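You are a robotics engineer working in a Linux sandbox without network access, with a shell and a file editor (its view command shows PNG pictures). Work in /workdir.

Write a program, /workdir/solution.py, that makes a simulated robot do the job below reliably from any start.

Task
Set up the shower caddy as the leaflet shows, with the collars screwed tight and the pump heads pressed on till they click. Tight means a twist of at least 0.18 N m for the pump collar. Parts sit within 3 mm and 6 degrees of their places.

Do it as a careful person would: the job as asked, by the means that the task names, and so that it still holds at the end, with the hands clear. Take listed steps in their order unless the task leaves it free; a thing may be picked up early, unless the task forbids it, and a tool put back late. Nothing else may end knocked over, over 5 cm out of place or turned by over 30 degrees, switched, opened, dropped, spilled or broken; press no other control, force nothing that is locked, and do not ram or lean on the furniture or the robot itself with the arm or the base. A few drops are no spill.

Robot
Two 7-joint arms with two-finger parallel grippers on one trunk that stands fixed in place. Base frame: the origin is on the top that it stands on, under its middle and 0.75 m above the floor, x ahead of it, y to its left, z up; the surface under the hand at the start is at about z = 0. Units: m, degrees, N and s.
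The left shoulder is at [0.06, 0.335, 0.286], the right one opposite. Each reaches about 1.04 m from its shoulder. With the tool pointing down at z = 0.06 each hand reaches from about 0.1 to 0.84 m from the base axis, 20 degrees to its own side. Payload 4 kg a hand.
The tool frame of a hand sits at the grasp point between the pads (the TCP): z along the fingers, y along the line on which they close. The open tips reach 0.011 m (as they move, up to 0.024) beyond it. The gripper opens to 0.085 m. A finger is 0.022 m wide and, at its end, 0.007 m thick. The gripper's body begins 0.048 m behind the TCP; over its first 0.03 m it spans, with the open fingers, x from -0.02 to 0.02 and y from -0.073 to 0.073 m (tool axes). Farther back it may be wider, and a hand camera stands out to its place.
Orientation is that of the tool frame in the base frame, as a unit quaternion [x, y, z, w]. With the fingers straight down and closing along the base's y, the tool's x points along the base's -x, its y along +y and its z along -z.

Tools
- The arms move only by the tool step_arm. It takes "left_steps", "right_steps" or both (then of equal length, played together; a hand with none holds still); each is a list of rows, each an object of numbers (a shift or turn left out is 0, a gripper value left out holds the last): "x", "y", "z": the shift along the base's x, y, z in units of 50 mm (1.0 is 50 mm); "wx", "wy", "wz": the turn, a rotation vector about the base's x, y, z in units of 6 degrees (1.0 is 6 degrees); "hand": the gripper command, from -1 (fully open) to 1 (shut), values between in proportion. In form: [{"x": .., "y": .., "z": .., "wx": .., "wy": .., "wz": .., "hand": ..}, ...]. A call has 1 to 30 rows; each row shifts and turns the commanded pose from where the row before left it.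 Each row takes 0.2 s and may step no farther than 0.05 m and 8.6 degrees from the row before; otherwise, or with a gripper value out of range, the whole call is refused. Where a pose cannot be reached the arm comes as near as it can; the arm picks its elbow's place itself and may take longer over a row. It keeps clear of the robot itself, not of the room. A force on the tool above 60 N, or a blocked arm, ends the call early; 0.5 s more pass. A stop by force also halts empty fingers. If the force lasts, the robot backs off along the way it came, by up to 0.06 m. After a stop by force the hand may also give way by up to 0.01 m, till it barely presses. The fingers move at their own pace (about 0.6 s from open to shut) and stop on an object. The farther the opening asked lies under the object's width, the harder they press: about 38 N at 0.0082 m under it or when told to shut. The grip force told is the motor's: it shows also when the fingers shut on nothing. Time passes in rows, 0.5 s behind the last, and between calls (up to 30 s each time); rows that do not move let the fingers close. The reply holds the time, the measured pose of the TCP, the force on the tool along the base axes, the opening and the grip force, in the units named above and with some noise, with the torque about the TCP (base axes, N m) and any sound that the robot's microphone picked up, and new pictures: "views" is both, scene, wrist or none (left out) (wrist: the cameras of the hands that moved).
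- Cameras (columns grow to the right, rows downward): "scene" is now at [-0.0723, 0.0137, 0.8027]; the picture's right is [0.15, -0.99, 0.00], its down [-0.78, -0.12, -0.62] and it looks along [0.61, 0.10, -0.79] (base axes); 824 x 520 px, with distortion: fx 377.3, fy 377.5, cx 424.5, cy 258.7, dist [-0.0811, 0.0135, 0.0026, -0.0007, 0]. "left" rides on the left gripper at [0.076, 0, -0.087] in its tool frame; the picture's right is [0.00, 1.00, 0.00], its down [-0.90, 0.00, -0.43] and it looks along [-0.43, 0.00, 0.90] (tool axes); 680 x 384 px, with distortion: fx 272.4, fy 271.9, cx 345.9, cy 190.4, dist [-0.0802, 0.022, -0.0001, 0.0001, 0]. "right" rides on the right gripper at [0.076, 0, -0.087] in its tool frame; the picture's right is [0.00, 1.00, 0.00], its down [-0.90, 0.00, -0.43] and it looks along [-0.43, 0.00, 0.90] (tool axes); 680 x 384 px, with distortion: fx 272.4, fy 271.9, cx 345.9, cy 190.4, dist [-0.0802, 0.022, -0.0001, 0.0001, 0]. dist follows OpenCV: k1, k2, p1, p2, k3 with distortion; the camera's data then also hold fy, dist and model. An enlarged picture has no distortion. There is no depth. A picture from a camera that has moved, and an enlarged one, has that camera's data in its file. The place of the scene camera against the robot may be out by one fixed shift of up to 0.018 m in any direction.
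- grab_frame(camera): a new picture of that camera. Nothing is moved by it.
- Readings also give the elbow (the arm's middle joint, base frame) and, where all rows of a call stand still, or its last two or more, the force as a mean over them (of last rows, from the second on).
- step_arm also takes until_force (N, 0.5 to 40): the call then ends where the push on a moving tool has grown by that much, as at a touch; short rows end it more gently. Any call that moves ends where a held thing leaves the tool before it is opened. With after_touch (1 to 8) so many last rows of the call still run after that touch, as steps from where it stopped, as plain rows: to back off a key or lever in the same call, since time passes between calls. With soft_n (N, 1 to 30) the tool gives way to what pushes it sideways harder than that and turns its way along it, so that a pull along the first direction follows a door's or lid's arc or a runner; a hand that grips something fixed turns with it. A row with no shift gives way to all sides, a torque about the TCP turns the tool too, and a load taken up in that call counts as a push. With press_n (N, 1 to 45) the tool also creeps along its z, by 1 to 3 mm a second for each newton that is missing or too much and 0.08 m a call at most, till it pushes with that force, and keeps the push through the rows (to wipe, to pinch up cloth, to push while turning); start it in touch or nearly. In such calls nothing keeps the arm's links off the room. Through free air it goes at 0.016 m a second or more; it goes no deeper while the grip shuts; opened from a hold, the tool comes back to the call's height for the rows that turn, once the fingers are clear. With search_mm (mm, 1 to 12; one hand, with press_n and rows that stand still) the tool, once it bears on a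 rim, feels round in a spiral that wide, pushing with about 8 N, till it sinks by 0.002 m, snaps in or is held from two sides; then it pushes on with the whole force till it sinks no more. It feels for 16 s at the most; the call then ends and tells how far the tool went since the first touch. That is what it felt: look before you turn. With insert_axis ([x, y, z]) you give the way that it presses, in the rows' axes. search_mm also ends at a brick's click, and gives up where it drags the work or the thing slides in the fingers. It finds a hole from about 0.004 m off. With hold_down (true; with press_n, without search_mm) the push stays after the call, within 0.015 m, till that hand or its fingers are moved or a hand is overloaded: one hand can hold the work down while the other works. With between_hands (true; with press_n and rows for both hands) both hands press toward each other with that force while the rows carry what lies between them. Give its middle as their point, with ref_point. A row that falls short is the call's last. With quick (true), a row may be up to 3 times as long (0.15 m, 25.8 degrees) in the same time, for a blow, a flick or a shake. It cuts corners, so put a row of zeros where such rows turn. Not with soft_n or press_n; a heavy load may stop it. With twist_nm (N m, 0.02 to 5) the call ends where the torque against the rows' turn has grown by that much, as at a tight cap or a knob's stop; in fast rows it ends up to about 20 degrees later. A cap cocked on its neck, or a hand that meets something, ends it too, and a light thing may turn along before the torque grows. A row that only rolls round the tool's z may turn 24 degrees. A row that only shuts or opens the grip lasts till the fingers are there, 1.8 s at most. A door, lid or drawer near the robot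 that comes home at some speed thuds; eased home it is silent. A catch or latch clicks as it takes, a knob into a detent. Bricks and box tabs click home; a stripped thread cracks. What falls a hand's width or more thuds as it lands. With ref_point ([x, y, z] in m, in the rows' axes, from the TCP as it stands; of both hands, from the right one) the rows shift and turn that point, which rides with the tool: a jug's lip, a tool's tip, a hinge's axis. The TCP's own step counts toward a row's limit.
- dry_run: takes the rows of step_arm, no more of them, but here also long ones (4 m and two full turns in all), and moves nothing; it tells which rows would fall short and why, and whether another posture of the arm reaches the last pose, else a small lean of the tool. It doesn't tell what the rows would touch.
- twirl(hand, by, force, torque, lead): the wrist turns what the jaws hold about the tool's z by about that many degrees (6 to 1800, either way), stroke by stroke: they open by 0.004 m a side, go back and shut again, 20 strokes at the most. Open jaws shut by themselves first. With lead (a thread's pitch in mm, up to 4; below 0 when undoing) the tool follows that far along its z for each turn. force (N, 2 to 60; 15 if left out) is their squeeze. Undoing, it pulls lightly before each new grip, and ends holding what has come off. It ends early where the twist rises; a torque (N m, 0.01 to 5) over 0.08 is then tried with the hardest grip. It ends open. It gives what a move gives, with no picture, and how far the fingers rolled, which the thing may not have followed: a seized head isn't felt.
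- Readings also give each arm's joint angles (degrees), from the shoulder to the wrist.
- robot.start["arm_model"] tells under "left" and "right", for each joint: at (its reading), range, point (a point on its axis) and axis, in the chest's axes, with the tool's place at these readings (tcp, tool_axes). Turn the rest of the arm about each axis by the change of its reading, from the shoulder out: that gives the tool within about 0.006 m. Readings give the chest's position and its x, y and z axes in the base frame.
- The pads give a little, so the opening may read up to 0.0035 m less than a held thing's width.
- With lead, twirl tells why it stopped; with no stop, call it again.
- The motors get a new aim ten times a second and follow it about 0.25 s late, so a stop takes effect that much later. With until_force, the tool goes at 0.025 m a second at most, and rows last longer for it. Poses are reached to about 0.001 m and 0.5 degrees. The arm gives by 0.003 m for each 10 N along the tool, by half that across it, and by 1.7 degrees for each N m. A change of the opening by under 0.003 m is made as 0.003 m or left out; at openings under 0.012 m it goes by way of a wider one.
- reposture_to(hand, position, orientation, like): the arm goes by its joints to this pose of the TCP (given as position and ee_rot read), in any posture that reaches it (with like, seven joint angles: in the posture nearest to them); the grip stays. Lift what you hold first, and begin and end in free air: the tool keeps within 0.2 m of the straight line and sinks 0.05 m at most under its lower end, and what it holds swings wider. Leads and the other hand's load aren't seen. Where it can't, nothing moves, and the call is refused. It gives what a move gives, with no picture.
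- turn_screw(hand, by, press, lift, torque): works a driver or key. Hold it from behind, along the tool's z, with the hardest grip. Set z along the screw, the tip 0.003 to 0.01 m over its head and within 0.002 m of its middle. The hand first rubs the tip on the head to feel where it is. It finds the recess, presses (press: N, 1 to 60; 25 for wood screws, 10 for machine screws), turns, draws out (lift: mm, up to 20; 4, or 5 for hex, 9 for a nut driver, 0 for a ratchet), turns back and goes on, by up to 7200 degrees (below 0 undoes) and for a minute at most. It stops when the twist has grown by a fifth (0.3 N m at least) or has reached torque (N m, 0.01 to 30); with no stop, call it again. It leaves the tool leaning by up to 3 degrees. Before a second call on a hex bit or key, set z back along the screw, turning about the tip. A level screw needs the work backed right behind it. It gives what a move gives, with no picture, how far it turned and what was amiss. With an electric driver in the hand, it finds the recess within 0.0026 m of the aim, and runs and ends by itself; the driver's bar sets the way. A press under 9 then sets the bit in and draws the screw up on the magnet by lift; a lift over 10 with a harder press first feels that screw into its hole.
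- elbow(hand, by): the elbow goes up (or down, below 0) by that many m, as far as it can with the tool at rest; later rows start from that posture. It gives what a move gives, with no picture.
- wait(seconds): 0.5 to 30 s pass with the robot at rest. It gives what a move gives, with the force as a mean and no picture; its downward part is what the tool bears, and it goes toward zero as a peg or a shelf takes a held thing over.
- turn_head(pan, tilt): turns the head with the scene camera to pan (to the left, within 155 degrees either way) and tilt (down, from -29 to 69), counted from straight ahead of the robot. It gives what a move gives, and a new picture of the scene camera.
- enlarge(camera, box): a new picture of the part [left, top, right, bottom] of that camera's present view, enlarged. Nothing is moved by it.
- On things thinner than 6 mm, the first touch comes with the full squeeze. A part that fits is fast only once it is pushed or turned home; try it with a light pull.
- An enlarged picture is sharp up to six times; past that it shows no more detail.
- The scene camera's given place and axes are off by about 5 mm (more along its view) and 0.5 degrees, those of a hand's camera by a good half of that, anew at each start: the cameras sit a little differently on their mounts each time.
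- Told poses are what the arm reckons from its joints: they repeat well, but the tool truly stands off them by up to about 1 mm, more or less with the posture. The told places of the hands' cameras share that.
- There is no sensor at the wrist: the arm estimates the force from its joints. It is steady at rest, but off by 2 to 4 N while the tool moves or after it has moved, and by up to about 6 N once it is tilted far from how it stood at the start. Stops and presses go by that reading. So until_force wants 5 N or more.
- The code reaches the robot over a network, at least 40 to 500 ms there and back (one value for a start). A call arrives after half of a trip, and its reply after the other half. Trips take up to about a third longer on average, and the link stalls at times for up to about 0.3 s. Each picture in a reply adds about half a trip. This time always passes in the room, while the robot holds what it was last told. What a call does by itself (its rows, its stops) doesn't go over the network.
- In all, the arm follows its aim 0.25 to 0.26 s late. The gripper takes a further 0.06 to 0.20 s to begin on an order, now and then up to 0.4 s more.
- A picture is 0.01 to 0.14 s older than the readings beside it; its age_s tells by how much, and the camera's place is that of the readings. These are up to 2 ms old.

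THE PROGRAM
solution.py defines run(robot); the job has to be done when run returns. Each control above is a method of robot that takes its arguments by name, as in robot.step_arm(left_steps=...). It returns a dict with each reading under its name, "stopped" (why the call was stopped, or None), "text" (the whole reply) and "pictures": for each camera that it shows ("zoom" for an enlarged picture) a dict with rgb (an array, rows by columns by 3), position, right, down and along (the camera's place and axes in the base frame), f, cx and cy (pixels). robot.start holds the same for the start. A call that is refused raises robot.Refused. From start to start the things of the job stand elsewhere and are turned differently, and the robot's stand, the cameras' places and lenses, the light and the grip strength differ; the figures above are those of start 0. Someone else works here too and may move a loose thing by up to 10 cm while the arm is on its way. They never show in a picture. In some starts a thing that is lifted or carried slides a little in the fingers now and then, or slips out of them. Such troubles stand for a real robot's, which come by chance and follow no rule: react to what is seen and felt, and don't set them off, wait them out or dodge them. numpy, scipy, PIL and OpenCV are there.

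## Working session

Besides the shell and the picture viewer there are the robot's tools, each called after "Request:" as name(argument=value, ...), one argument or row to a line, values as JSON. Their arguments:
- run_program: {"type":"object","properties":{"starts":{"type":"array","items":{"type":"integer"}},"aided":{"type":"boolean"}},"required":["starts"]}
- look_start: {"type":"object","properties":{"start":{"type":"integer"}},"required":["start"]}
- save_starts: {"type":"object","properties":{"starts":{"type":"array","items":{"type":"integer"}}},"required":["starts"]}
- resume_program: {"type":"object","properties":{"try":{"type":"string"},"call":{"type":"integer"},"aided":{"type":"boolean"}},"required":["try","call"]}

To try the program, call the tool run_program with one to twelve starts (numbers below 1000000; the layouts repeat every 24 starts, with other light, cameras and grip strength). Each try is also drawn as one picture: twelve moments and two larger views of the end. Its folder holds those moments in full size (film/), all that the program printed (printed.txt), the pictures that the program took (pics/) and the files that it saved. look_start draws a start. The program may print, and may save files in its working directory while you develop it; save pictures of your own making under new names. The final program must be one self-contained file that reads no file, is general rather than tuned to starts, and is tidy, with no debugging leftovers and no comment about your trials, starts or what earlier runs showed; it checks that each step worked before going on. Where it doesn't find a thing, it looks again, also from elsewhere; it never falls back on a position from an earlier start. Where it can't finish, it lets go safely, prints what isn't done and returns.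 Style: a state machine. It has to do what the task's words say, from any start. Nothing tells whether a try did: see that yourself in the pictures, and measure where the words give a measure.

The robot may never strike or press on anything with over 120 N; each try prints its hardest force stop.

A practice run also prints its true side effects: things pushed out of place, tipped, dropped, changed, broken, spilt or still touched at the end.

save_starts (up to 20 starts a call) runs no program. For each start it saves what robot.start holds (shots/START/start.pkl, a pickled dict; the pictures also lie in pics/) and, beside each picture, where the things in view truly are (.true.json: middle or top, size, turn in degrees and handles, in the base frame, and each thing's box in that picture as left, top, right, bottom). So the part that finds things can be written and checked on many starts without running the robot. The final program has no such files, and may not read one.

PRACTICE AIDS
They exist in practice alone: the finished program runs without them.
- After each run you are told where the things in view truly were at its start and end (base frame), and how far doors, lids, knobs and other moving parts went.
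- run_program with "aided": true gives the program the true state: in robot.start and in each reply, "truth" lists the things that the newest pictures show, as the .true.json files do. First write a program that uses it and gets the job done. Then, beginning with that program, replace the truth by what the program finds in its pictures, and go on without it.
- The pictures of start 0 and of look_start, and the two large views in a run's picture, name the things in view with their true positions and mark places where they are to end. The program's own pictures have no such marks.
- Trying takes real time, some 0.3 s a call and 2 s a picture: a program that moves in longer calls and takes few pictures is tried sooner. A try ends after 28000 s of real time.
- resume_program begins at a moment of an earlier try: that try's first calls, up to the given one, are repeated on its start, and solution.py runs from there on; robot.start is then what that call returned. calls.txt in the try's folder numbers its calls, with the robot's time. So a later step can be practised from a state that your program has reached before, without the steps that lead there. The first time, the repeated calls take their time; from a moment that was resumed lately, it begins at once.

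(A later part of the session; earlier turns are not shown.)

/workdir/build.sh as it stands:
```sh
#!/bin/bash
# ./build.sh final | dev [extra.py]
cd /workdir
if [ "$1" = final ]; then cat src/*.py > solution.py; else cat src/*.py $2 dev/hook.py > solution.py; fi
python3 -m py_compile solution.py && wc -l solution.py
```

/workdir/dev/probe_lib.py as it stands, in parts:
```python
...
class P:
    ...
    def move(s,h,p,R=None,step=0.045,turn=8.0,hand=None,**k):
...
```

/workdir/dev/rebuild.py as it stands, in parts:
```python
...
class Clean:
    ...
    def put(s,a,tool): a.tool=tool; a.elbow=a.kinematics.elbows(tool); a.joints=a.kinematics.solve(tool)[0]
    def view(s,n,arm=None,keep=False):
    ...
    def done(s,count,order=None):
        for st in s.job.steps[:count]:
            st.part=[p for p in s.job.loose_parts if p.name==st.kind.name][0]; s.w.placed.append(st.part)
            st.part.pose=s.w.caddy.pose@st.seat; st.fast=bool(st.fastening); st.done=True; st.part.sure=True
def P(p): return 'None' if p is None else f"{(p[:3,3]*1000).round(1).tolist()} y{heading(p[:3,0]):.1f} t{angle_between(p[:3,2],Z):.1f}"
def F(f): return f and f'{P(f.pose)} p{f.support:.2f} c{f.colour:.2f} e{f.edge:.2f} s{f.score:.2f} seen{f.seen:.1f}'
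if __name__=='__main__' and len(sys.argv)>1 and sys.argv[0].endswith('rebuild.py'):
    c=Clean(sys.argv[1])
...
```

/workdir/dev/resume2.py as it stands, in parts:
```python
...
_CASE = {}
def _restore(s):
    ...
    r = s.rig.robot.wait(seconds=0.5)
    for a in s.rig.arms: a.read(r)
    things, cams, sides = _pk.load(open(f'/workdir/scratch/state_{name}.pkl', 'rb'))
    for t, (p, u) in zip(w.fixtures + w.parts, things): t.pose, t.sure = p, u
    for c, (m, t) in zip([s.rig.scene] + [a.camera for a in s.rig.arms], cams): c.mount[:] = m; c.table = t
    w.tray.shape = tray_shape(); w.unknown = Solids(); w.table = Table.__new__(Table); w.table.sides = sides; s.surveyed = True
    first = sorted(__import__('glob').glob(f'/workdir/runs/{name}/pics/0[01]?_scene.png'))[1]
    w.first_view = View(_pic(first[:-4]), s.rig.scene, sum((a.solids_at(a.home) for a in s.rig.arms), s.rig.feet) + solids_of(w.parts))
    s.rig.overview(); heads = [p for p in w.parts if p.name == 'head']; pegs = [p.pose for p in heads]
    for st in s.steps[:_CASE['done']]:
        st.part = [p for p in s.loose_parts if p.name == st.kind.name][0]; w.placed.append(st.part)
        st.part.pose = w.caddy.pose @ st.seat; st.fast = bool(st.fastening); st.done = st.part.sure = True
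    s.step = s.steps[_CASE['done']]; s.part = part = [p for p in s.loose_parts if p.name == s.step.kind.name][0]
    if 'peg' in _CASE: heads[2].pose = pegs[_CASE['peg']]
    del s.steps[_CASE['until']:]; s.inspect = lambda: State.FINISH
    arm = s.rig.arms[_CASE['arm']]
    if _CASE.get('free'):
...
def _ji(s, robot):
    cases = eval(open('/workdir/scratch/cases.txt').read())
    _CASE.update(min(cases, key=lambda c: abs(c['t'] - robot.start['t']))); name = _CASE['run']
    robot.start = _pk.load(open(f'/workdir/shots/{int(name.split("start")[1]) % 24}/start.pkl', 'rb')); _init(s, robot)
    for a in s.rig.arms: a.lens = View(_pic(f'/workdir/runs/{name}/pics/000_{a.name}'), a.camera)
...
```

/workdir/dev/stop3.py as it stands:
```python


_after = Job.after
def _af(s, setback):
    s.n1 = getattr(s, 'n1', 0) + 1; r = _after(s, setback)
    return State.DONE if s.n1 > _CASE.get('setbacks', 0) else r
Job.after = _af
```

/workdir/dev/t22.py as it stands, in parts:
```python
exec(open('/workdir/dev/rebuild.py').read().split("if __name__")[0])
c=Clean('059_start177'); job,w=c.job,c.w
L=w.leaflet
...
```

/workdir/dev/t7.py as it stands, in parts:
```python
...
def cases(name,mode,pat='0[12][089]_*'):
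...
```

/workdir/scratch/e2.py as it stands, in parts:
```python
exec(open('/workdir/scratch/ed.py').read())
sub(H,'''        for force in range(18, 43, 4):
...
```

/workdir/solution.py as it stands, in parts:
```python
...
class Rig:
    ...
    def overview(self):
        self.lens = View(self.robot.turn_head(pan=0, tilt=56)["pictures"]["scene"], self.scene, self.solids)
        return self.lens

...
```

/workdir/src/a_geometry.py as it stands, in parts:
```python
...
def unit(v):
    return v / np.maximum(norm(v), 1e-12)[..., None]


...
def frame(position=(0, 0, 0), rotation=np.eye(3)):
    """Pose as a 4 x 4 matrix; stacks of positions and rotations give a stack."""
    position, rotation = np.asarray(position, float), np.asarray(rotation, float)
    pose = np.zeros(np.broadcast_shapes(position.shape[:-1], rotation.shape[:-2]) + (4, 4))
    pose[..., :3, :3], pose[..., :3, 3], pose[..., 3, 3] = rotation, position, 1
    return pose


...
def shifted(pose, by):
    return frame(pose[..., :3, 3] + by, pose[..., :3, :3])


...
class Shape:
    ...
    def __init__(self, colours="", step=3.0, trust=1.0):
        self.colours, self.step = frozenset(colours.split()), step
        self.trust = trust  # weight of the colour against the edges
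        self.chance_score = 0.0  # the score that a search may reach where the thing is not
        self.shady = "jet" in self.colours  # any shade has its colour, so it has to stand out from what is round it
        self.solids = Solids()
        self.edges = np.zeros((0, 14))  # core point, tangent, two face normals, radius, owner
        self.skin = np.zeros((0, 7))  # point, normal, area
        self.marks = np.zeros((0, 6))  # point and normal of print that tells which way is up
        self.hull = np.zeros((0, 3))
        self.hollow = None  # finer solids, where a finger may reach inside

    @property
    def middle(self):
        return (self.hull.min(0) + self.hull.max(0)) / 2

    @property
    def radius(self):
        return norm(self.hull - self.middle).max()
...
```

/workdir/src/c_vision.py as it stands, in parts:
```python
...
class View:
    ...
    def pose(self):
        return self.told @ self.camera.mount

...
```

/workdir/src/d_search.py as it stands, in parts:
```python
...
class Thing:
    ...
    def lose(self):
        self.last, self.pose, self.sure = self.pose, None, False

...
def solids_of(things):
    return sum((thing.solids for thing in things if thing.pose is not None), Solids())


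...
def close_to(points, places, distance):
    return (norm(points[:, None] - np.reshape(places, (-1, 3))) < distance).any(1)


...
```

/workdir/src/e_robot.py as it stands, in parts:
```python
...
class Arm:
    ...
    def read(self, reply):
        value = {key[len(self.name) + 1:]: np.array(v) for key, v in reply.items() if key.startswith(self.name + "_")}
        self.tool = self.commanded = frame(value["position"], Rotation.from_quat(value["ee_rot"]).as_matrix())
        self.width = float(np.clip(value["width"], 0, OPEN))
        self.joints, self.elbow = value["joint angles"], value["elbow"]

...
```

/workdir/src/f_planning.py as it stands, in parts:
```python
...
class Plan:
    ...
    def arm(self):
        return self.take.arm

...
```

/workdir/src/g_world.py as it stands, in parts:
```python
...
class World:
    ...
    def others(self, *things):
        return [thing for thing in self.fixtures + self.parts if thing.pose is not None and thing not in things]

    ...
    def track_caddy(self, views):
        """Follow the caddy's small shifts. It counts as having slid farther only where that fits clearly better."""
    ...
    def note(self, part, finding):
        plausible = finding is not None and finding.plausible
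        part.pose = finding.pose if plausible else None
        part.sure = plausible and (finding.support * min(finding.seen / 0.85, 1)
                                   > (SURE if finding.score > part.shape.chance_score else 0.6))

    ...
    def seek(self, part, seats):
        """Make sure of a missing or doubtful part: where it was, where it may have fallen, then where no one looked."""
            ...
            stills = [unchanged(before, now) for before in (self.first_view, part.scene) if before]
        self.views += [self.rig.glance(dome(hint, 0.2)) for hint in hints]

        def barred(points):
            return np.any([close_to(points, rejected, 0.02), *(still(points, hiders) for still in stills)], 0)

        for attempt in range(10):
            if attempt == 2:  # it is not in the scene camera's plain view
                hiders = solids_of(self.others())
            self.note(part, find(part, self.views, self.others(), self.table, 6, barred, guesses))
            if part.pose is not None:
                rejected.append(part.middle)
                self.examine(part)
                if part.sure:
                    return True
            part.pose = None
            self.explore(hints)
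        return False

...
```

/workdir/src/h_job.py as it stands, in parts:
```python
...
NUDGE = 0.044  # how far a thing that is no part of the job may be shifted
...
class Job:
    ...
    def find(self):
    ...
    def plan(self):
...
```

```bash
cd /workdir; cat src/h_job.py
```

```text
# -------------------------------------------------------------------- the job

POCKET_FLOOR = 8.0
THREAD = 9.2 * MM  # how far a collar sinks as it is screwed on
CLICK = 4.5 * MM  # how far a pump head sinks as it clicks on
TWIST = 0.33  # N m: well over what counts as tight
NUDGE = 0.044  # how far a thing that is no part of the job may be shifted
TRIES = 12  # setbacks that one step may have


class State(enum.Enum):
    SURVEY = enum.auto()  # find everything and correct the cameras
    CHOOSE = enum.auto()  # turn to the leaflet's next step
    FIND = enum.auto()  # make sure of a part for it
    PLAN = enum.auto()  # pick arm, grip and way
    DRAG = enum.auto()  # slide a part that no hand can take
    APPROACH = enum.auto()  # go to the part and see that it is there
    GRASP = enum.auto()
    CARRY = enum.auto()
    OFFER = enum.auto()  # hold the part out for the other hand
    ALIGN = enum.auto()  # measure the part in the fingers against its seat
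    AIM = enum.auto()  # measure a pump head against the stem itself
    LOWER = enum.auto()
    PUSH = enum.auto()  # a pump head, till it clicks or slides in the fingers
    RELEASE = enum.auto()
    CENTRE = enum.auto()  # see that a part which nothing guides lies in the middle of its place
    CHECK = enum.auto()  # see that the part sits
    TIGHTEN = enum.auto()  # a collar
    PRESS = enum.auto()  # a pump head that has not clicked, with the fingertips
    TURN = enum.auto()  # a pump head, till its nozzle points to the slots
    HOLD_UP = enum.auto()  # look again, higher up, at a part whose pose in the fingers is in doubt
    SET_DOWN = enum.auto()  # put a part on the table, to take it anew or to have it out of the way
    RECOVER = enum.auto()  # see what the hands still hold
    TAKE_STOCK = enum.auto()  # see what a mishap has moved, and find every part that is missing
    UNCOVER = enum.auto()  # shift the leaflet's stand a little if it lies toppled and a part is missing
    INSPECT = enum.auto()  # look over the whole caddy
    FINISH = enum.auto()
    DONE = enum.auto()


@dataclass(eq=False)
class Step:
    """One line of the leaflet, for one part."""
    kind: Kind
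    seat: np.ndarray  # in the caddy's frame
    entry: float  # from this far above the place where it is let go, the part goes straight down
    slack: float  # it has gone in once it is this near to that place
    guide: "Step" = None  # the earlier step whose part it has to meet
    drop: float = 0.0  # how far above its seat it is let go
    fastening: State = None  # what brings it down from there, if it does not fall by itself
    free: bool = False  # its seat has no rim
    part: Thing = None  # once one sits there
    fast: bool = False  # screwed tight or clicked on
    miss: np.ndarray = 0.0  # by how much it has come to rest beside where it was aimed
    done: bool = False
    flawed: bool = False  # its part does not seem to sit right, but can't be taken out again
    tries: int = 0

    @property
    def rest(self):
        """Where its part should be once it is let go, in the caddy's frame."""
        return raised(self.seat, self.drop if self.fastening and not self.fast else 0)


def leaflet_steps(kinds):
    bottles = [Step(kinds[colour + " bottle"], at(x, ROW_Y, POCKET_FLOOR), 0.031, 0.010)
               for colour, x in zip(ORDER, BOTTLE_X)]
    tubes = [Step(kinds["tube"], bottle.seat @ at(z=111.4), 0.108, 0.008, bottle) for bottle in bottles]
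    collars = [Step(kinds["collar"], bottle.seat @ at(z=97.5), 0.048, 0.004, bottle, THREAD, State.TIGHTEN)
               for bottle in bottles]
    heads = [Step(kinds["head"], bottle.seat @ at(z=136.5, yaw=-90), 0.0145, 0.0049, bottle, CLICK, State.PRESS)
             for bottle in bottles]
    plates = [Step(kinds[colour + " plate"], at(x, SLOT_Y, 18), 0.016, 0.004, drop=0.005)
              for colour, x in zip(ORDER, BOTTLE_X)]
    dish = Step(kinds["dish"], at(DISH_X, 0, 22), 0.017, 0.004)
    grid = Step(kinds["grid"], dish.seat @ at(z=15), 0.016, 0.004, dish)
    soap = Step(kinds["soap"], grid.seat @ at(z=15), 0.012, 0.012, grid, free=True)
    brush = Step(kinds["brush"], at(BRUSH_X, ROW_Y, POCKET_FLOOR), 0.031, 0.010)
    return bottles + tubes + collars + heads + plates + [dish, grid, soap, brush]


class Job:
    """The state machine. Each state is the method of its name, which returns the next state or raises a Setback."""

    def __init__(self, robot):
        self.rig, self.kinds = Rig(robot), make_kinds()
        self.steps = leaflet_steps(self.kinds)
        self.world = World(self.rig, [Thing(step.kind.name, step.kind.shape) for step in self.steps])
        self.step = self.steps[0]
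        self.part = self.move = self.slide = None
        self.given = None  # the station at which a hand holds the part out
        self.target = None  # the pose at which the part is let go
        self.fumbles = 0  # setbacks since a part was last taken
        self.surveyed = self.uncovered = self.inspected = self.disturbed = self.given_up = False

    @property
    def holder(self):
        return next((arm for arm in self.rig.arms if arm.load), None)

    @property
    def loose_parts(self):
        held = [arm.load for arm in self.rig.arms]
        return [part for part in self.world.parts if part not in self.world.placed and part not in held]

    @property
    def seat(self):
        return self.world.caddy.pose @ self.step.seat

    @property
    def resting_pose(self):
        return self.world.caddy.pose @ self.step.rest

    def covered(self, step):
        """Whether a later step's part already sits on this one's."""
        return any(other.part and norm((other.seat - step.seat)[:2, 3]) < MM
                   for other in self.steps[self.steps.index(step) + 1:])

    def after(self, setback):
        """The state that follows a setback."""
        print(f"{self.step.kind.name}: {setback}")
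        self.step.tries += 1
        self.fumbles += 1
        if self.step.tries > TRIES + 3:
            return State.DONE
        self.given_up, self.inspected = self.step.tries > TRIES, False
        self.disturbed |= isinstance(setback, Mishap) or self.step.tries % 3 == 0
        return State.RECOVER if self.surveyed else State.FINISH if self.given_up else State.SURVEY

    def survey(self):
        for arm in self.rig.arms:
            arm.straight(raised(arm.tool, 0.40 - arm.tool[2, 3]))
        for arm in self.rig.arms:
            arm.reposture(arm.home)
        self.world.survey_fixtures()
        self.world.survey_parts()
        self.surveyed, self.disturbed = True, not all(part.sure for part in self.world.parts)
        return State.TAKE_STOCK if self.disturbed else State.CHOOSE

    def choose(self):
        open_steps = [step for step in self.steps if not step.done]
        if not open_steps:
            return State.FINISH if self.inspected else State.INSPECT
        self.step = open_steps[0]
        return State.CHECK if self.step.part else State.FIND

    def seek(self, part):
        seats = [self.world.caddy.pose @ step.rest for step in self.steps if step.kind.name == part.name and not step.part]
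        return self.world.seek(part, seats)

    def find(self):
        step = self.step
        loose = [part for part in self.loose_parts if part.name == step.kind.name]
        if not any(part.sure for part in loose):
            if not self.seek(min(loose, key=lambda part: (part.pose is None, part.last is None))):
                raise Setback("it is not to be found")
        for part in loose:
            if part.sure and not step.free and self.verdict(part.pose):
                step.part = part
                self.world.placed.append(part)
                return State.CHECK
        return State.PLAN

    def held_station(self):
        """The station at which the holding arm now is."""
        arm = self.holder
        return in_air(arm, Grip(inverse(arm.hold), arm.width, 0).measured(arm.load.shape), arm.tool)

    def moves_in_hand(self, poses, entry):
        """Plans that bring the held part to one of some poses."""
        take, part = self.held_station(), self.holder.load
        leaves = Stations(self.world.space(take.arm, part), [take.grip], poses, entry, 0.008)
        return [Plan(leave.cost, part, take.grip.tool, take, leave) for leave in leaves.each_pose()]

    def in_the_way(self):
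        """The loose parts that lie where the step's part has to go in."""
        step = self.step
        sweep = apply(raised(self.seat, np.linspace(0, step.drop + step.entry, 8)), step.kind.shape.cloud).reshape(-1, 3)
        return [part for part in self.loose_parts if part.sure and part.solids.distances(sweep).min() < 2 * MM]

    def find_move(self, parts, cramped=False):
        """Settle on one of some parts and a way to move it; False if there is none."""
        step, kind, arms, holder, blockers = self.step, self.step.kind, self.rig.arms, self.holder, self.in_the_way()
        wanted = [part for part in parts if part.name == kind.name and len(blockers) < 2]
        goals, whim = raised(self.seat, step.drop) @ kind.symmetries, 0.3 * step.tries
        spaces = {part: {arm: self.world.space(arm, part) for arm in arms} for part in parts}
        takes, leaves = {}, {}
        for part, arm in itertools.product(parts, arms):
            takes[part, arm] = self.kinds[part.name].takes(spaces[part][arm], part.pose, cramped)
            leaves[part, arm] = Stations(spaces[part][arm], kind.grips, goals, step.entry, 0.008)

        def each_take(part):
            return [self.held_station()] if holder else [take for arm in arms for take in takes[part, arm].each_grip()]

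        def direct():
            if holder:
                return self.moves_in_hand(goals, step.entry)
            return heapq.merge(*(transfers(part, takes[part, arm], leaves[part, arm], whim, 0.3 * arm.parked)
                                 for part, arm in itertools.product(wanted, arms)))

        def by_both_hands():
            for part in wanted:
                last = [leave for arm in arms for leave in leaves[part, arm].each_grip()]
                yield from hand_overs(part, kind, each_take(part), last, spaces[part], whim)

        def by_the_table():
            yield from sorted(Plan(take.cost + whim * RANDOM.exponential(), part, inverse(part.pose) @ take.tool, take)
                              for part in parts if not holder for take in each_take(part))

        for move in itertools.chain(*(itertools.islice(way(), 25) for way in (direct, by_both_hands, by_the_table))):
            if rehearse(move, spaces[move.part]):
                self.move, self.part = move, move.part
                return True
        return False

    def plan(self):
        name, arms, holder, blockers = self.step.kind.name, self.rig.arms, self.holder, self.in_the_way()
        if holder:
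            fit = not blockers and holder.load.name == name
            return State.CARRY if fit and self.find_move([holder.load]) else State.SET_DOWN
        parts = blockers or [part for part in self.loose_parts if part.sure and part.name == name]
        if self.find_move(parts):
            return State.APPROACH
        if not all(arm.parked for arm in arms):
            self.world.park_both()
            raise Setback("there is no way to it from where the arms stood")
        if self.find_move(parts, cramped=True):
            return State.APPROACH
        for self.part in parts:
            spaces = {arm: self.world.space(arm, self.part) for arm in arms}
            self.slide = next(drags(self.part, self.kinds[self.part.name], spaces, self.world.table), None)
            if self.slide:
                return State.DRAG
        for part in parts:
            part.lose()
        raise Setback("there is no way to move it")

    def confirm(self, arm):
        """See that the part is still where it was, and measure its pose."""
        part, world, scene = self.part, self.world, self.rig.overview()
        world.views = self.rig.stereo(arm, dome(part.middle, 1.2 * part.shape.radius + 0.01))
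        flat = not self.holder and np.abs(part.pose[2, :3]).max() > 0.9999
        doubt = (2, 2, 0.3, 0.5, 0.5, 3) if flat else (2, 2, 1, 2, 2, 3)
        finding = world.sight(part, world.views, doubt, ringed(part.pose, 4 * MM), np.eye(3))
        if finding.fits:
            part.pose, part.scene = finding.pose, scene
            scene.robot += part.solids.grown(0.02)
            world.check_way_up(part, world.views)
        elif not self.holder:
            part.lose()
            raise Mishap("it is not where it was")

    def drag(self):
        (arm, first, last), part = self.slide, self.part
        if not self.world.travel(arm, raised(first, 0.025), SHUT, tries=200):
            raise Setback("there is no way to it")
        self.confirm(arm)
        part.sure, self.world.views = False, []
        if arm.feel(raised(first, -0.016), -Z):
            shift = (last - first)[:3, 3]
            arm.step(as_rows(arm.tool, paced(arm.tool, shifted(arm.tool, shift), stride=0.004)),
                     press_n=10, insert_axis=[0, 0, -1])
            arm.ease(slant=0)
            part.pose = shifted(part.pose, (arm.tool - first)[:3, 3] * (1, 1, 0))
        part.last = part.pose
        arm.straight(raised(arm.tool, 0.028), 0.015)
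        raise Mishap("it had to be slid along")

    def approach(self):
        move = self.move
        if not self.world.travel(move.arm, backed(self.part.pose @ move.grasp, move.take.back), move.take.opening, 200):
            raise Setback("there is no way to it")
        self.confirm(move.arm)
        return State.GRASP

    def grasp(self):
        move, part, giver = self.move, self.part, self.holder
        arm, take, tool = move.arm, move.take, part.pose @ move.grasp
        self.world.views = []
        met = arm.feel(tool, tool[:3, 2], force=8) and arm.error(tool) > 0.004
        if not met and not giver and take.grip.depth < 4 * MM:  # a flat thing: the fingertips go down to what it lies on
            arm.feel(raised(tool, -0.005), -Z)
        if not met:
            arm.grip(0)
        if met or not -4.5 * MM < arm.width - take.grip.width < 2.5 * MM:
            arm.grip(take.opening)
            arm.straight(backed(tool, take.back), 0.015)
            part.sure = bool(giver)
            raise Mishap("the fingers met something on the way") if met else Setback("the fingers missed it")
        planned = inverse(move.grasp)  # the pads centre the part and square it; the rest stays as it was
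        arm.load, arm.hold = part, nudged(planned, difference(inverse(arm.tool) @ part.pose, planned) * (1, 0, 1, 0, 1, 0))
        arm.held_width, self.fumbles, self.inspected = arm.width, 0, False
        if giver:
            self.let_go(giver, self.given)
            self.world.park(giver)
        else:
            arm.straight(raised(arm.tool, take.rise), 0.015)
        return State.CARRY if move.leave else State.SET_DOWN

    def let_go(self, arm, station):
< truncated lines 302-337 >
... dome(apply(self.seat, part.shape.middle), part.shape.radius + 0.025)]))
            world.sight_load(arm, views, step.kind.wobble, wary)
            self.target = shifted(self.seen_seat(views[:1]), step.drop * Z - step.miss) @ symmetry
            tool = self.target @ inverse(arm.hold)
            if arm.error(raised(tool, step.entry)) < 4 * MM:
                break
            way = raised(tool, np.linspace(step.slack / 2, step.entry, 4))
            if arm.error(way[-1]) > 0.06 or world.space(arm, part).room(way, arm.width) < 0.3:
                raise Setback("it has slid too far in the fingers")
            arm.straight(raised(tool, step.entry), 0.01)
        return State.AIM if step.fastening is State.PRESS else State.LOWER

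    def aim(self):
        arm, head, world, place = self.move.arm, self.part, self.world, self.target[:3, 3] + 0.01 * Z
        stem = next(step.part for step in self.steps if step.guide is self.step.guide)
        stem.pose = shifted(stem.pose, (self.target - stem.pose)[:3, 3] * (1, 1, 0))
        world.views = self.rig.stereo(arm, dome(place - 0.025 * Z, 0.06))
        shift, doubt = world.misalignment(head, stem)
        for _ in range(2):
            if doubt > 0.65 * MM:
                world.look(place, 0.06, 0.25, (60, 72), [self.rig.other(arm)], variety=3, ignore=[head, stem])
                shift, doubt = world.misalignment(head, stem)
        world.park(self.rig.other(arm))
        self.target = shifted(self.target, shift)
        return State.LOWER

    @property
    def height(self):
        """How far the held part still is above the place where it is let go."""
        return (self.part.pose - self.target)[2, 3]

    def lower(self):
        arm, step, tool = self.move.arm, self.step, self.target @ inverse(self.move.arm.hold)
        arm.heard = ""
        if not arm.feel(raised(tool, step.entry - 0.005), -Z):
            arm.feel(raised(tool, -0.003), -Z)
        if self.height > step.slack and arm.has_load:
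            arm.push_down(10, 1, slant=0, search_mm=4)
            arm.ease(slant=0)
        arm.check_load()
        if step.fastening is State.PRESS:
            return State.PUSH
        if self.height > step.slack:
            arm.straight(raised(arm.tool, step.entry - self.height), 0.015)
            raise Setback("it does not go in")
        return State.RELEASE

    def push(self):
        arm = self.move.arm
        arm.push_down(18, 1)
        if self.height < -0.015 and "snap" not in arm.heard:
            arm.straight(raised(arm.tool, self.step.entry - self.height), 0.015)
            raise Mishap("there is no stem under it")
        for force in range(22, 43, 4):
            if "snap" not in arm.heard and self.height > -CLICK - 2 * MM:
                arm.push_down(force, 1)
        self.step.fast = "snap" in arm.heard
        arm.ease()
        return State.RELEASE

    def release(self):
        leave, slid = self.move.leave, max(-self.height, 0)
        self.step.part = self.part
        self.world.placed.append(self.part)
        self.part.pose = self.resting_pose
        self.let_go(self.move.arm, replace(leave, back=leave.back + slid))
        return State.CENTRE if self.step.free else State.CHECK

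    def centre(self):
        step, part, world = self.step, self.step.part, self.world
        for _ in range(2):
            world.look(part.middle, 0.085, 0.2, (10, 22), [self.move.arm], variety=3, ignore=[part])
        seat = self.seen_seat(world.views)
        finding = world.sight(part, world.views, (2, 2, 0.3, 0.3, 0.3, 3), ringed(part.pose, 3 * MM))
        miss = (finding.pose - seat)[:3, 3] * (1, 1, 0)
        if not finding.fits or norm(miss) < min(1.2 + 0.2 * step.tries, 2) * MM:
            return State.CHECK
        world.placed.remove(part)
        part.pose, step.part, step.miss = finding.pose, None, np.clip(step.miss + 0.7 * miss, -2.5 * MM, 2.5 * MM)
        raise Setback("it is off the middle")

    def verdict(self, pose):
        """The state that follows if the step's part is at this pose; None if it is out of its place."""
        step, off = self.step, inverse(self.seat) @ pose
        if step.kind.sits(pose, self.seat) and (step.fast or not step.fastening):
            return State.CHOOSE
        leaning = angle_between(off[:3, 2], Z) > (35 if step.fastening is State.PRESS else 6)
        if not step.fastening or leaning or norm(off[:2, 3]) > 4 * MM or not -3 * MM < off[2, 3] < step.drop + 5 * MM:
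            return None
        if step.fastening is State.PRESS and step.fast and abs(heading(off[:3, 0])) > 3:
            return State.TURN
        return step.fastening

    def check(self):
        step, part, world = self.step, self.step.part, self.world
        part.pose = self.resting_pose
        middle, radius = part.middle, 1.2 * part.shape.radius + 0.02
        arm = min(self.rig.arms, key=lambda arm: norm(arm.tool[:3, 3] - middle))
        if norm(arm.tool[:3, 3] - middle) < 0.15:
            world.views.append(self.rig.shoot(arm, dome(middle, radius)))
        else:
            world.look(middle, radius, 0.25, (10, 22, 33, 45), ignore=[part])
        world.views.append(self.rig.glance(dome(middle, radius)))
        starts = [part.pose @ at(yaw=yaw) for yaw in (range(-24, 25, 6) if step.fastening is State.PRESS else [0])]
        finding = world.sight(part, world.views[-2:], (1.5, 1.5, 1.5, 3, 3, 3), starts)
        state = self.verdict(finding.pose) if finding.fits else None
        if state is (step.fastening if step.fastening and not step.fast else State.CHOOSE):
            part.pose = finding.pose
        else:
            finding = world.examine(part)
            found, part.pose = part.pose, self.resting_pose
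            world.track_caddy(world.views[-3:-1] + [self.rig.glance(dome(world.caddy.middle, 0.19))])
            part.pose = found
            part.sure = part.sure or step.fast and finding.fits and step.kind.sits(finding.pose, self.seat)
            state = self.verdict(finding.pose) if part.sure else None
        stuck = state is not State.CHOOSE and (step.fast or self.covered(step))
        step.tries += stuck
        step.flawed = stuck and (not state or step.tries > TRIES / 2)
        if step.flawed:
            state = State.CHOOSE
        if not state:
            world.placed.remove(part)
            part.last, step.part = self.resting_pose, None
            raise (Setback if part.sure else Mishap)("it does not sit in its place")
        if state is State.CHOOSE:
            part.pose, part.sure, step.done = self.seat, True, True
        return state

    def reach_over(self, place, depth, count, opening):
        """Bring the handier hand over a place, in one of count turns; gives it and its pose with the tips at depth."""
        tools = backed(place @ yawed(count) @ frame(rotation=DOWN), tip_reach(opening) - depth)
        options = [(cost + abs(arm.kinematics.solve(tool)[0][6]) / 100 + 3 * arm.error(tool), arm, tool)
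                   for arm in self.rig.arms for tool, cost in zip(tools, posture_cost(arm.kinematics, tools))]
        for _, arm, tool in sorted(options, key=lambda option: option[0])[:8]:
            if self.world.travel(arm, raised(tool, 0.05 if opening > SHUT else 0.02), opening):
                self.world.views, arm.heard = [], ""
                return arm, tool
        raise Setback("there is no way to get at it")

    def tighten(self):
        step, opening = self.step, 0.05
        arm, tool = self.reach_over(raised(self.seat, 0.012), 0, 24, opening)
        if not arm.feel(tool, -Z, force=8):
            for by in [-540] * step.fast + [720] * 3:  # one that is fast too high up is undone first
                text = arm.call("twirl", hand=arm.name, by=by, force=20, torque=TWIST, lead=3 if by > 0 else -3)["text"]
                step.fast = by > 0 and "rose to the torque" in text
                arm.grip(opening)
                if step.fast:
                    break
                arm.straight(frame(tool[:3, 3], arm.tool[:3, :3]))
        arm.straight(raised(arm.tool, 0.05), 0.015)
        if not step.fast:
            raise Setback("it does not get tight")
        return State.CHECK

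    def press(self):
        step = self.step
        arm, tool = self.reach_over(raised(self.seat, HEAD_TOP + CLICK), 0, 12, SHUT)
        if arm.feel(raised(tool, -CLICK - 0.003), -Z):
            for force in (30, 45, 45):
                if "snap" not in arm.heard:
                    arm.push_down(force, 2)
            step.fast = step.fast or "snap" in arm.heard or (tool - arm.tool)[2, 3] > CLICK - MM
            arm.ease()
        arm.step(as_rows(arm.tool, paced(arm.tool, raised(arm.tool, 0.01), stride=0.004)))
        arm.straight(raised(tool, 0.018), 0.01, opening=0.04)
        if not step.fast:
            raise Setback("it does not click")
        return State.CHECK

    def turn(self):
        yaw, opening = heading((inverse(self.seat) @ self.step.part.pose)[:3, 0]), 0.04
        arm, tool = self.reach_over(raised(self.seat, HEAD_TOP) @ at(yaw=yaw), 0.012, 2, opening)
        if not arm.feel(tool, -Z, force=8):
            arm.grip(0)
            arm.step(as_rows(arm.tool, paced(arm.tool, arm.tool @ at(yaw=yaw))) + [{}, {}])
            arm.grip(opening)
        arm.straight(raised(arm.tool, 0.025), 0.015)
        return State.CHECK

    def hold_up(self):
        arm, part = self.holder, self.holder.load
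        self.world.travel(arm, raised(arm.tool, 0.04))
        views = self.rig.stereo(arm, dome(part.middle, 2 * part.shape.radius))
        self.world.sight_load(arm, views, self.kinds[part.name].wobble, True)
        return State.RECOVER

    def set_down(self):
        arm, part, world = self.holder, self.holder.load, self.world
        places = list(resting_places(part, world.table, world.obstacles(part)))
        for fall, poses in itertools.product((0, 0.012, 0.03), places):
            for move in self.moves_in_hand(raised(poses, fall), 0.02)[:3]:
                if world.travel(arm, raised(move.leave.above, 0 if part.sure else 2 * part.shape.radius)):
                    arm.feel(raised(move.leave.tool, -0.005), -Z)
                    self.let_go(arm, move.leave)
                    part.last, part.sure = part.pose, False
                    raise Mishap("it had to be put down")
        if self.given_up:  # it goes down where it is, till it rests on something
            arm.feel(raised(arm.tool, -arm.tool[2, 3]), -Z)
            self.let_go(arm, self.held_station())
        world.park(arm)
        raise Setback("there is no free place to put it down")

    def recover(self):
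        for arm in self.rig.arms:
            if arm.load:
                arm.grip(0)
                if not arm.has_load:
                    arm.load.lose()
                    arm.load, self.disturbed = None, True
        if self.holder:
            self.world.park(self.rig.other(self.holder))
            if self.given_up or self.fumbles > 3:
                return State.SET_DOWN
            if not self.holder.load.sure:
                return State.HOLD_UP
        if self.given_up:
            return State.FINISH
        return State.TAKE_STOCK if self.disturbed else State.PLAN if self.holder else State.CHOOSE

    def doubt_placed_parts(self):
        """Reopen the steps whose parts the latest pictures do not show in their seats."""
        for step in self.steps:
            if step.done and not self.covered(step):
                finding = self.world.sight(step.part, self.world.views, (1.5, 1.5, 1.5, 2, 2, 2))
                step.done = finding.seen < 0.3 or finding.fits and step.kind.sits(finding.pose, step.part.pose)

    def take_stock(self):
        world = self.world
        world.review()
        self.doubt_placed_parts()
        for part in self.loose_parts:
            finding = part.sure and world.sight(part, world.views, (2, 2, 1, 2, 2, 3))
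            if finding and finding.seen > 0.3 and not finding.fits:
                part.last, part.sure = part.pose, False
        for part in sorted(self.loose_parts, key=lambda part: -part.shape.radius):
            if not (part.sure or self.seek(part) or self.holder or self.uncovered) and world.leaflet.pose[2, 2] < 0.5:
                return State.UNCOVER
        self.disturbed = False
        return State.PLAN if self.holder else State.CHOOSE

    def uncover(self):
        world, stand, opening = self.world, self.world.leaflet, 0.025
        takes = sorted(take for arm in self.rig.arms
                       for take in self.kinds["leaflet"].takes(world.space(arm, stand), stand.pose).each_grip())
        take = next((take for take in takes if world.travel(take.arm, take.clear, opening)), None)
        if take is None:
            raise Setback("there is no way to the leaflet's stand")
        arm, before = take.arm, stand.pose
        world.first_view.robot += stand.solids
        for part in self.loose_parts:
            if part.pose is None and part.last is None:  # to be sought first where the edge of the stand's foot lay
                part.last = before @ frame(stand.shape.hull[:, 0].min() * X)
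        hinge = before @ frame(stand.shape.hull[stand.shape.hull[:, 2].argmax()])
        shift = frame(NUDGE * unit(before[:3, 2] * (1, 1, 0)))
        up, down = (hinge @ frame(rotation=turn(Y, tilt)) @ inverse(hinge) @ take.tool for tilt in (-6, 6))
        if not arm.feel(take.tool, take.tool[:3, 2], force=8):
            arm.grip(0)
            self.uncovered = arm.width > 0.5 * MM
            stops = [arm.tool, up, shift @ up, shift @ down]
            for first, last in zip(stops, stops[1:]):
                arm.step(as_rows(first, dense(first, last)), until_force=12)
            stand.pose = arm.tool @ inverse(take.tool) @ before
        self.let_go(arm, replace(take, opening=opening))
        world.park(arm)
        for _ in range(3):
            world.look(stand.middle, stand.shape.radius, 0.45, (15, 28, 40), ignore=[stand])
        stand.pose = world.sight(stand, world.views, (8, 8, 5, 2, 2, 3), reaches=(20, 12, 6, 3, 2)).pose
        return State.TAKE_STOCK

    def inspect(self):
        world = self.world
        world.views = []
        for _ in range(3):
            world.look(world.caddy.middle + 0.04 * Z, 0.19, 0.36, (22, 33, 45), ignore=[world.caddy, *world.placed])
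        world.track_caddy(world.views)
        self.doubt_placed_parts()
        self.inspected = True
        return State.CHOOSE

    def finish(self):
        self.world.park_both()
        return State.DONE


def run(robot):
    job, state = Job(robot), State.SURVEY
    while state is not State.DONE:
        try:
            state = getattr(job, state.name.lower())()
        except (Setback, robot.Refused, ValueError) as setback:
            state = job.after(setback)
    undone = [step.kind.name for step in job.steps if step.flawed or not step.done]
    print("not done: " + ", ".join(undone) if undone else "the caddy is set up")
```

```bash
cd /workdir; sed -n 236,246p runs/059_start177/calls.txt | cut -c1-150; cat scratch/ed.py; python3 - <<'E'
import re
def sub(f,a,b):
    s=open(f).read(); assert s.count(a)==1,(f,a); open(f,'w').write(s.replace(a,b))
sub('src/a_geometry.py','''        self.hollow = None  # finer solids, where a finger may reach inside

''','''        self.hollow = None  # finer solids, where a finger may reach inside

    def allow_pale(self, allowed):
        """Timber in full light can look as pale as bristles, but so can the boards in shade."""
        if "timber" in self.colours:
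            self.colours = self.colours | {"bristle"} if allowed else self.colours - {"bristle"}

''')
sub('src/g_world.py','''                hiders = solids_of(self.others())
            self.note(''','''                hiders = solids_of(self.others())
            part.shape.allow_pale(attempt == 7 or attempt == 1 and stills)
            self.note(''')
E
./build.sh final; python3 dev/unused.py; ls scratch/state_*.pkl
cat > dev/t23.py <<'E'
exec(open('/workdir/dev/rebuild.py').read().split("if __name__")[0])
c=Clean('059_start177'); job,w=c.job,c.w
c.done(len(job.steps)-1); job.step=job.steps[-1]
w.leaflet.pose=shifted(w.leaflet.pose,NUDGE*unit(w.leaflet.pose[:3,2]*(1,1,0)))
part=[p for p in w.parts if p.name=='brush'][0]
true=np.array([0.605,0.008,0.011])
if sys.argv[1]=='seek':
  for k in range(3):
    part.pose=frame((0.56,0.02,0.2)); part.lose()
    w.views=[c.view(n) for n in (826,827,828)]; w.track_caddy(w.views)
    w.park_both=lambda:None; c.rig.overview=lambda:c.view(829)
    g=[830,833,836,830,833,836]*4; l=[832,835]*20
    c.rig.glance=lambda p:c.view(g.pop(0),keep=True); w.look=lambda *a,**k:(print('  look',a[0].round(3)),w.views.append(c.view(l.pop(0))))
    t=time.time(); print(job.seek(part),P(part.pose),part.shape.colours,time.time()-t)
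  for a in c.rig.arms: c.put(a,a.home)
  t=time.time(); print(job.plan(),job.move and (job.move.arm.name,P(job.move.take.tool),job.move.take.opening,job.move.leave and job.move.leave.arm.name),time.time()-t)
else:
  part.pose=None; part.shape.allow_pale(True)
  for views in ([c.view(n,keep=True) for n,_,_ in c.idx if 826<=n<=852],[c.view(n,keep=True) for n,_,_ in c.idx if 6<=n<=41]):
    for k in range(2):
        f=find(part,views,w.others(),w.table,6,lambda p:close_to(p,[true,(0.5,0.2,0.02)],0.06)); w.note(part,f); print('absent',F(f),part.sure); part.pose=None
E
(python3 dev/t23.py absent > scratch/b.txt 2>&1 &); python3 dev/t23.py seek; sleep 5; cat scratch/b.txt
```

```text
236 503.1 s step_arm
237 506.6 s step_arm
238 510.5 s step_arm
239 511.9 s step_arm
240 513.9 s step_arm
241 516.5 s step_arm
242 519.7 s step_arm
243 521.0 s step_arm
244 522.9 s step_arm
245 526.3 s step_arm
246 529.4 s step_arm
def sub(path, old, new, count=1):
    s=open(path).read(); assert s.count(old)>=1, (path, old[:60]); assert count!=1 or s.count(old)==1,(path,'multi',old[:60]); open(path,'w').write(s.replace(old,new))
def between(path, a, b, new):
    s=open(path).read(); assert s.count(a)==1,(path,a,s.count(a)); i=s.index(a); j=len(s) if b is None else s.index(b,i+1); open(path,'w').write(s[:i]+new+s[j:])
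A,B,C,D,E,F,G,H=['/workdir/src/'+n+'.py' for n in 'a_geometry b_models c_vision d_search e_robot f_planning g_world h_job'.split()]
3015 solution.py
unused: []
long []
scratch/state_037_start106.pkl
scratch/state_037_start107.pkl
scratch/state_037_start108.pkl
scratch/state_037_start109.pkl
scratch/state_037_start110.pkl
scratch/state_037_start111.pkl
scratch/state_037_start112.pkl
scratch/state_038_start113.pkl
scratch/state_038_start114.pkl
scratch/state_038_start115.pkl
scratch/state_038_start116.pkl
scratch/state_038_start117.pkl
scratch/state_038_start118.pkl
scratch/state_038_start119.pkl
scratch/state_039_start120.pkl
scratch/state_039_start121.pkl
scratch/state_039_start122.pkl
scratch/state_039_start123.pkl
scratch/state_039_start124.pkl
scratch/state_039_start125.pkl
scratch/state_039_start129.pkl
scratch/state_045_start127.pkl
scratch/state_045_start128.pkl
scratch/state_045_start131.pkl
scratch/state_048_start144.pkl
scratch/state_053_start155.pkl
scratch/state_057_start163.pkl
scratch/state_058_start170.pkl
scratch/state_059_start177.pkl
  look [0.412 0.022 0.033]
  look [0.605 0.008 0.011]
  look [0.605 0.008 0.011]
True [646.6, -6.2, 10.8] y-141.8 t90.0 frozenset({'timber', 'bristle'}) 5.148689270019531
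  look [0.541 0.02  0.04 ]
  look [0.541 0.02  0.04 ]
  look [ 0.184 -0.074  0.031]
  look [0.604 0.007 0.011]
  look [0.604 0.007 0.011]
True [646.6, -6.2, 10.8] y38.5 t90.0 frozenset({'timber', 'bristle'}) 7.385866165161133
  look [0.421 0.024 0.03 ]
  look [0.605 0.008 0.011]
  look [0.605 0.008 0.011]
True [646.6, -6.2, 10.8] y25.1 t90.0 frozenset({'timber', 'bristle'}) 5.181297063827515
State.APPROACH ('right', '[636.3, -2.6, 28.2] y-19.2 t170.0', 0.041, 'right') 2.325918436050415
absent [418.6, 297.6, 9.0] y-56.6 t0.7 p0.38 c0.26 e0.31 s0.55 seen1.3 False
absent [418.6, 297.6, 9.1] y123.3 t0.7 p0.38 c0.25 e0.30 s0.58 seen1.4 False
absent [595.0, -556.1, 26.8] y172.1 t89.4 p0.43 c0.41 e0.47 s2.42 seen4.0 True
absent [595.2, -554.1, 27.0] y172.1 t89.5 p0.43 c0.40 e0.49 s2.44 seen3.9 True
```

```bash
cd /workdir; sed -n 816,828p runs/059_start177/calls.txt; cat scratch/cases.txt; python3 - <<'E'
exec(open('/workdir/scratch/ed.py').read())
sub('/workdir/dev/resume2.py',"    s.rig.overview(); heads","    if _CASE.get('nudged'): w.first_view.robot += w.leaflet.solids; w.leaflet.pose = shifted(w.leaflet.pose, np.array([-0.028, -0.018, -0.005])); s.uncovered = True\n    s.rig.overview(); heads")
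t=[float(l.split()[1]) for l in open('/workdir/runs/059_start177/calls.txt') if l.startswith('825 ')][0]
open('/workdir/scratch/cases.txt','w').write(repr([dict(run='059_start177',t=t,done=18,until=19,arm=0,lost=1,nudged=1,setbacks=3)]))
E
cp solution.py scratch/final_v7.py; ./build.sh dev "dev/resume2.py dev/stop3.py"
```

```text
816 1808.4 s enlarge
817 1808.6 s enlarge
818 1812.1 s step_arm
819 1813.6 s step_arm
820 1815.4 s step_arm
821 1817.3 s step_arm
822 1823.1 s step_arm
823 1825.1 s step_arm
824 1826.2 s step_arm
825 1830.4 s step_arm
826 1830.6 s enlarge
827 1830.8 s enlarge
828 1831.1 s enlarge
[dict(run='048_start144',t=881.5,done=8,until=9,arm=0,held=157,noroute=1,setbacks=4),
 dict(run='045_start131',t=679,done=8,until=9,arm=0,free=(15,20,10),setbacks=6),
 dict(run='039_start125',t=852.8,done=10,until=12,arm=0,peg=1),
 dict(run='039_start123',t=913,done=10,until=12,arm=0,peg=2,lost=1,setbacks=7),
 dict(run='039_start124',t=265,done=2,until=3,arm=1)]
3181 solution.py
```

Request:
resume_program(
  try="059_start177",
  call=825,
)

```text
start 177: the program ran to its end; ended at 1970 s after 73 calls; force stops 0; side effects: none; picture: runs/060_start177/film.png
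truly, at the start (base frame, m): shower caddy middle [0.481, -0.153, 0.015], turned 59.0 degrees; refill bottle middle [0.607, -0.424, 0.068], turned -137.0 degrees; pump tube middle [0.422, 0.114, 0.084], turned 83.0 degrees; name plate middle [0.481, -0.395, 0.021], turned 88.0 degrees; refill bottle middle [0.406, -0.392, 0.068], turned 88.0 degrees; pump tube middle [0.422, 0.189, 0.084], turned 96.0 degrees; name plate middle [0.476, -0.545, 0.021], turned 88.0 degrees; refill bottle middle [0.395, -0.573, 0.068], turned 119.0 degrees; pump tube middle [0.422, 0.264, 0.084], turned 101.0 degrees; name plate middle [0.479, -0.47, 0.021], turned 88.0 degrees; drip dish middle [0.543, -0.592, 0.022], turned 176.0 degrees; soap grid middle [0.626, -0.517, 0.02], turned 172.0 degrees; olive soap middle [0.525, -0.386, 0.023], turned 176.0 degrees; hand brush middle [0.473, 0.167, 0.021], turned 5.0 degrees; pump collar middle [0.616, 0.29, 0.019], turned -33.0 degrees; pump head middle [0.558, 0.112, 0.032], turned 81.0 degrees
truly, at the end (base frame, m): shower caddy middle [0.481, -0.153, 0.015], turned 59.0 degrees; refill bottle middle [0.402, -0.255, 0.064], turned -120.0 degrees; pump tube middle [0.401, -0.255, 0.086], turned 62.0 degrees; name plate middle [0.445, -0.281, 0.035], turned 59.0 degrees; refill bottle middle [0.441, -0.191, 0.064], turned 150.0 degrees; pump tube middle [0.441, -0.191, 0.086], turned 52.0 degrees; name plate middle [0.484, -0.218, 0.035], turned 59.0 degrees; refill bottle middle [0.479, -0.127, 0.064], turned -121.0 degrees; pump tube middle [0.479, -0.127, 0.086], turned 67.0 degrees; name plate middle [0.523, -0.153, 0.035], turned 59.0 degrees; drip dish middle [0.547, -0.044, 0.033], turned -121.0 degrees; soap grid middle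 [0.548, -0.044, 0.045], turned -121.0 degrees; olive soap middle [0.547, -0.044, 0.063], turned -121.0 degrees; hand brush middle [0.506, -0.083, 0.052], turned 59.0 degrees; pump collar middle [0.402, -0.255, 0.115], turned -98.0 degrees; pump head middle [0.41, -0.261, 0.155], turned 59.0 degrees
brush: the right arm was stopped: stopped in row 6 (right hand): the held thing left the tool; the commanded pose is now the measured one
the caddy is set up
```

```bash
cd /workdir; ./build.sh final; cmp solution.py scratch/final_v7.py && echo v7; for r in 057 058 059; do for d in runs/${r}_*; do echo $d $(stat -c %y $d/solution.py | cut -c12-19) $(ls -tr $d/pics/*.png | head -1 | xargs stat -c %y | cut -c12-19) $(ls -t $d/pics/*.png | head -1 | xargs stat -c %y | cut -c12-19) $(tail -1 $d/calls.txt); done; done
```

```text
3015 solution.py
v7
runs/057_start162 07:29:55 00:00:00 00:00:00 510 1357.6 s step_arm
runs/057_start163 07:30:09 00:00:00 00:00:00 692 1717.1 s step_arm
runs/057_start164 07:29:55 00:00:00 00:00:00 503 1201.2 s step_arm
runs/057_start165 07:29:55 00:00:00 00:00:00 526 1456.3 s step_arm
runs/057_start166 07:30:07 00:00:00 00:00:00 492 1163.9 s step_arm
runs/057_start167 07:29:55 00:00:00 00:00:00 568 1354.1 s step_arm
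runs/057_start183 07:30:07 00:00:00 00:00:00 791 2134.0 s step_arm
runs/058_start168 08:39:58 00:00:00 00:00:00 654 1566.8 s step_arm
runs/058_start169 08:39:59 00:00:00 00:00:00 489 1148.0 s step_arm
runs/058_start170 08:39:59 00:00:00 00:00:00 1073 2391.8 s step_arm
runs/058_start171 08:40:10 00:00:00 00:00:00 509 1336.6 s reposture_to
runs/058_start172 08:40:12 00:00:00 00:00:00 622 1454.9 s step_arm
runs/058_start173 08:40:11 00:00:00 00:00:00 574 1440.7 s step_arm
runs/058_start187 08:39:58 00:00:00 00:00:00 554 1458.0 s step_arm
runs/059_start174 09:36:47 00:00:00 00:00:00 555 1276.8 s step_arm
runs/059_start175 09:36:35 00:00:00 00:00:00 492 1079.6 s step_arm
runs/059_start176 09:36:34 00:00:00 00:00:00 629 1415.7 s step_arm
runs/059_start177 09:36:35 00:00:00 00:00:00 1500 3112.2 s step_arm
runs/059_start178 09:36:48 00:00:00 00:00:00 528 1329.0 s step_arm
runs/059_start179 09:36:49 00:00:00 00:00:00 523 1198.0 s step_arm
runs/059_start180 09:36:34 00:00:00 00:00:00 526 1284.5 s reposture_to
```

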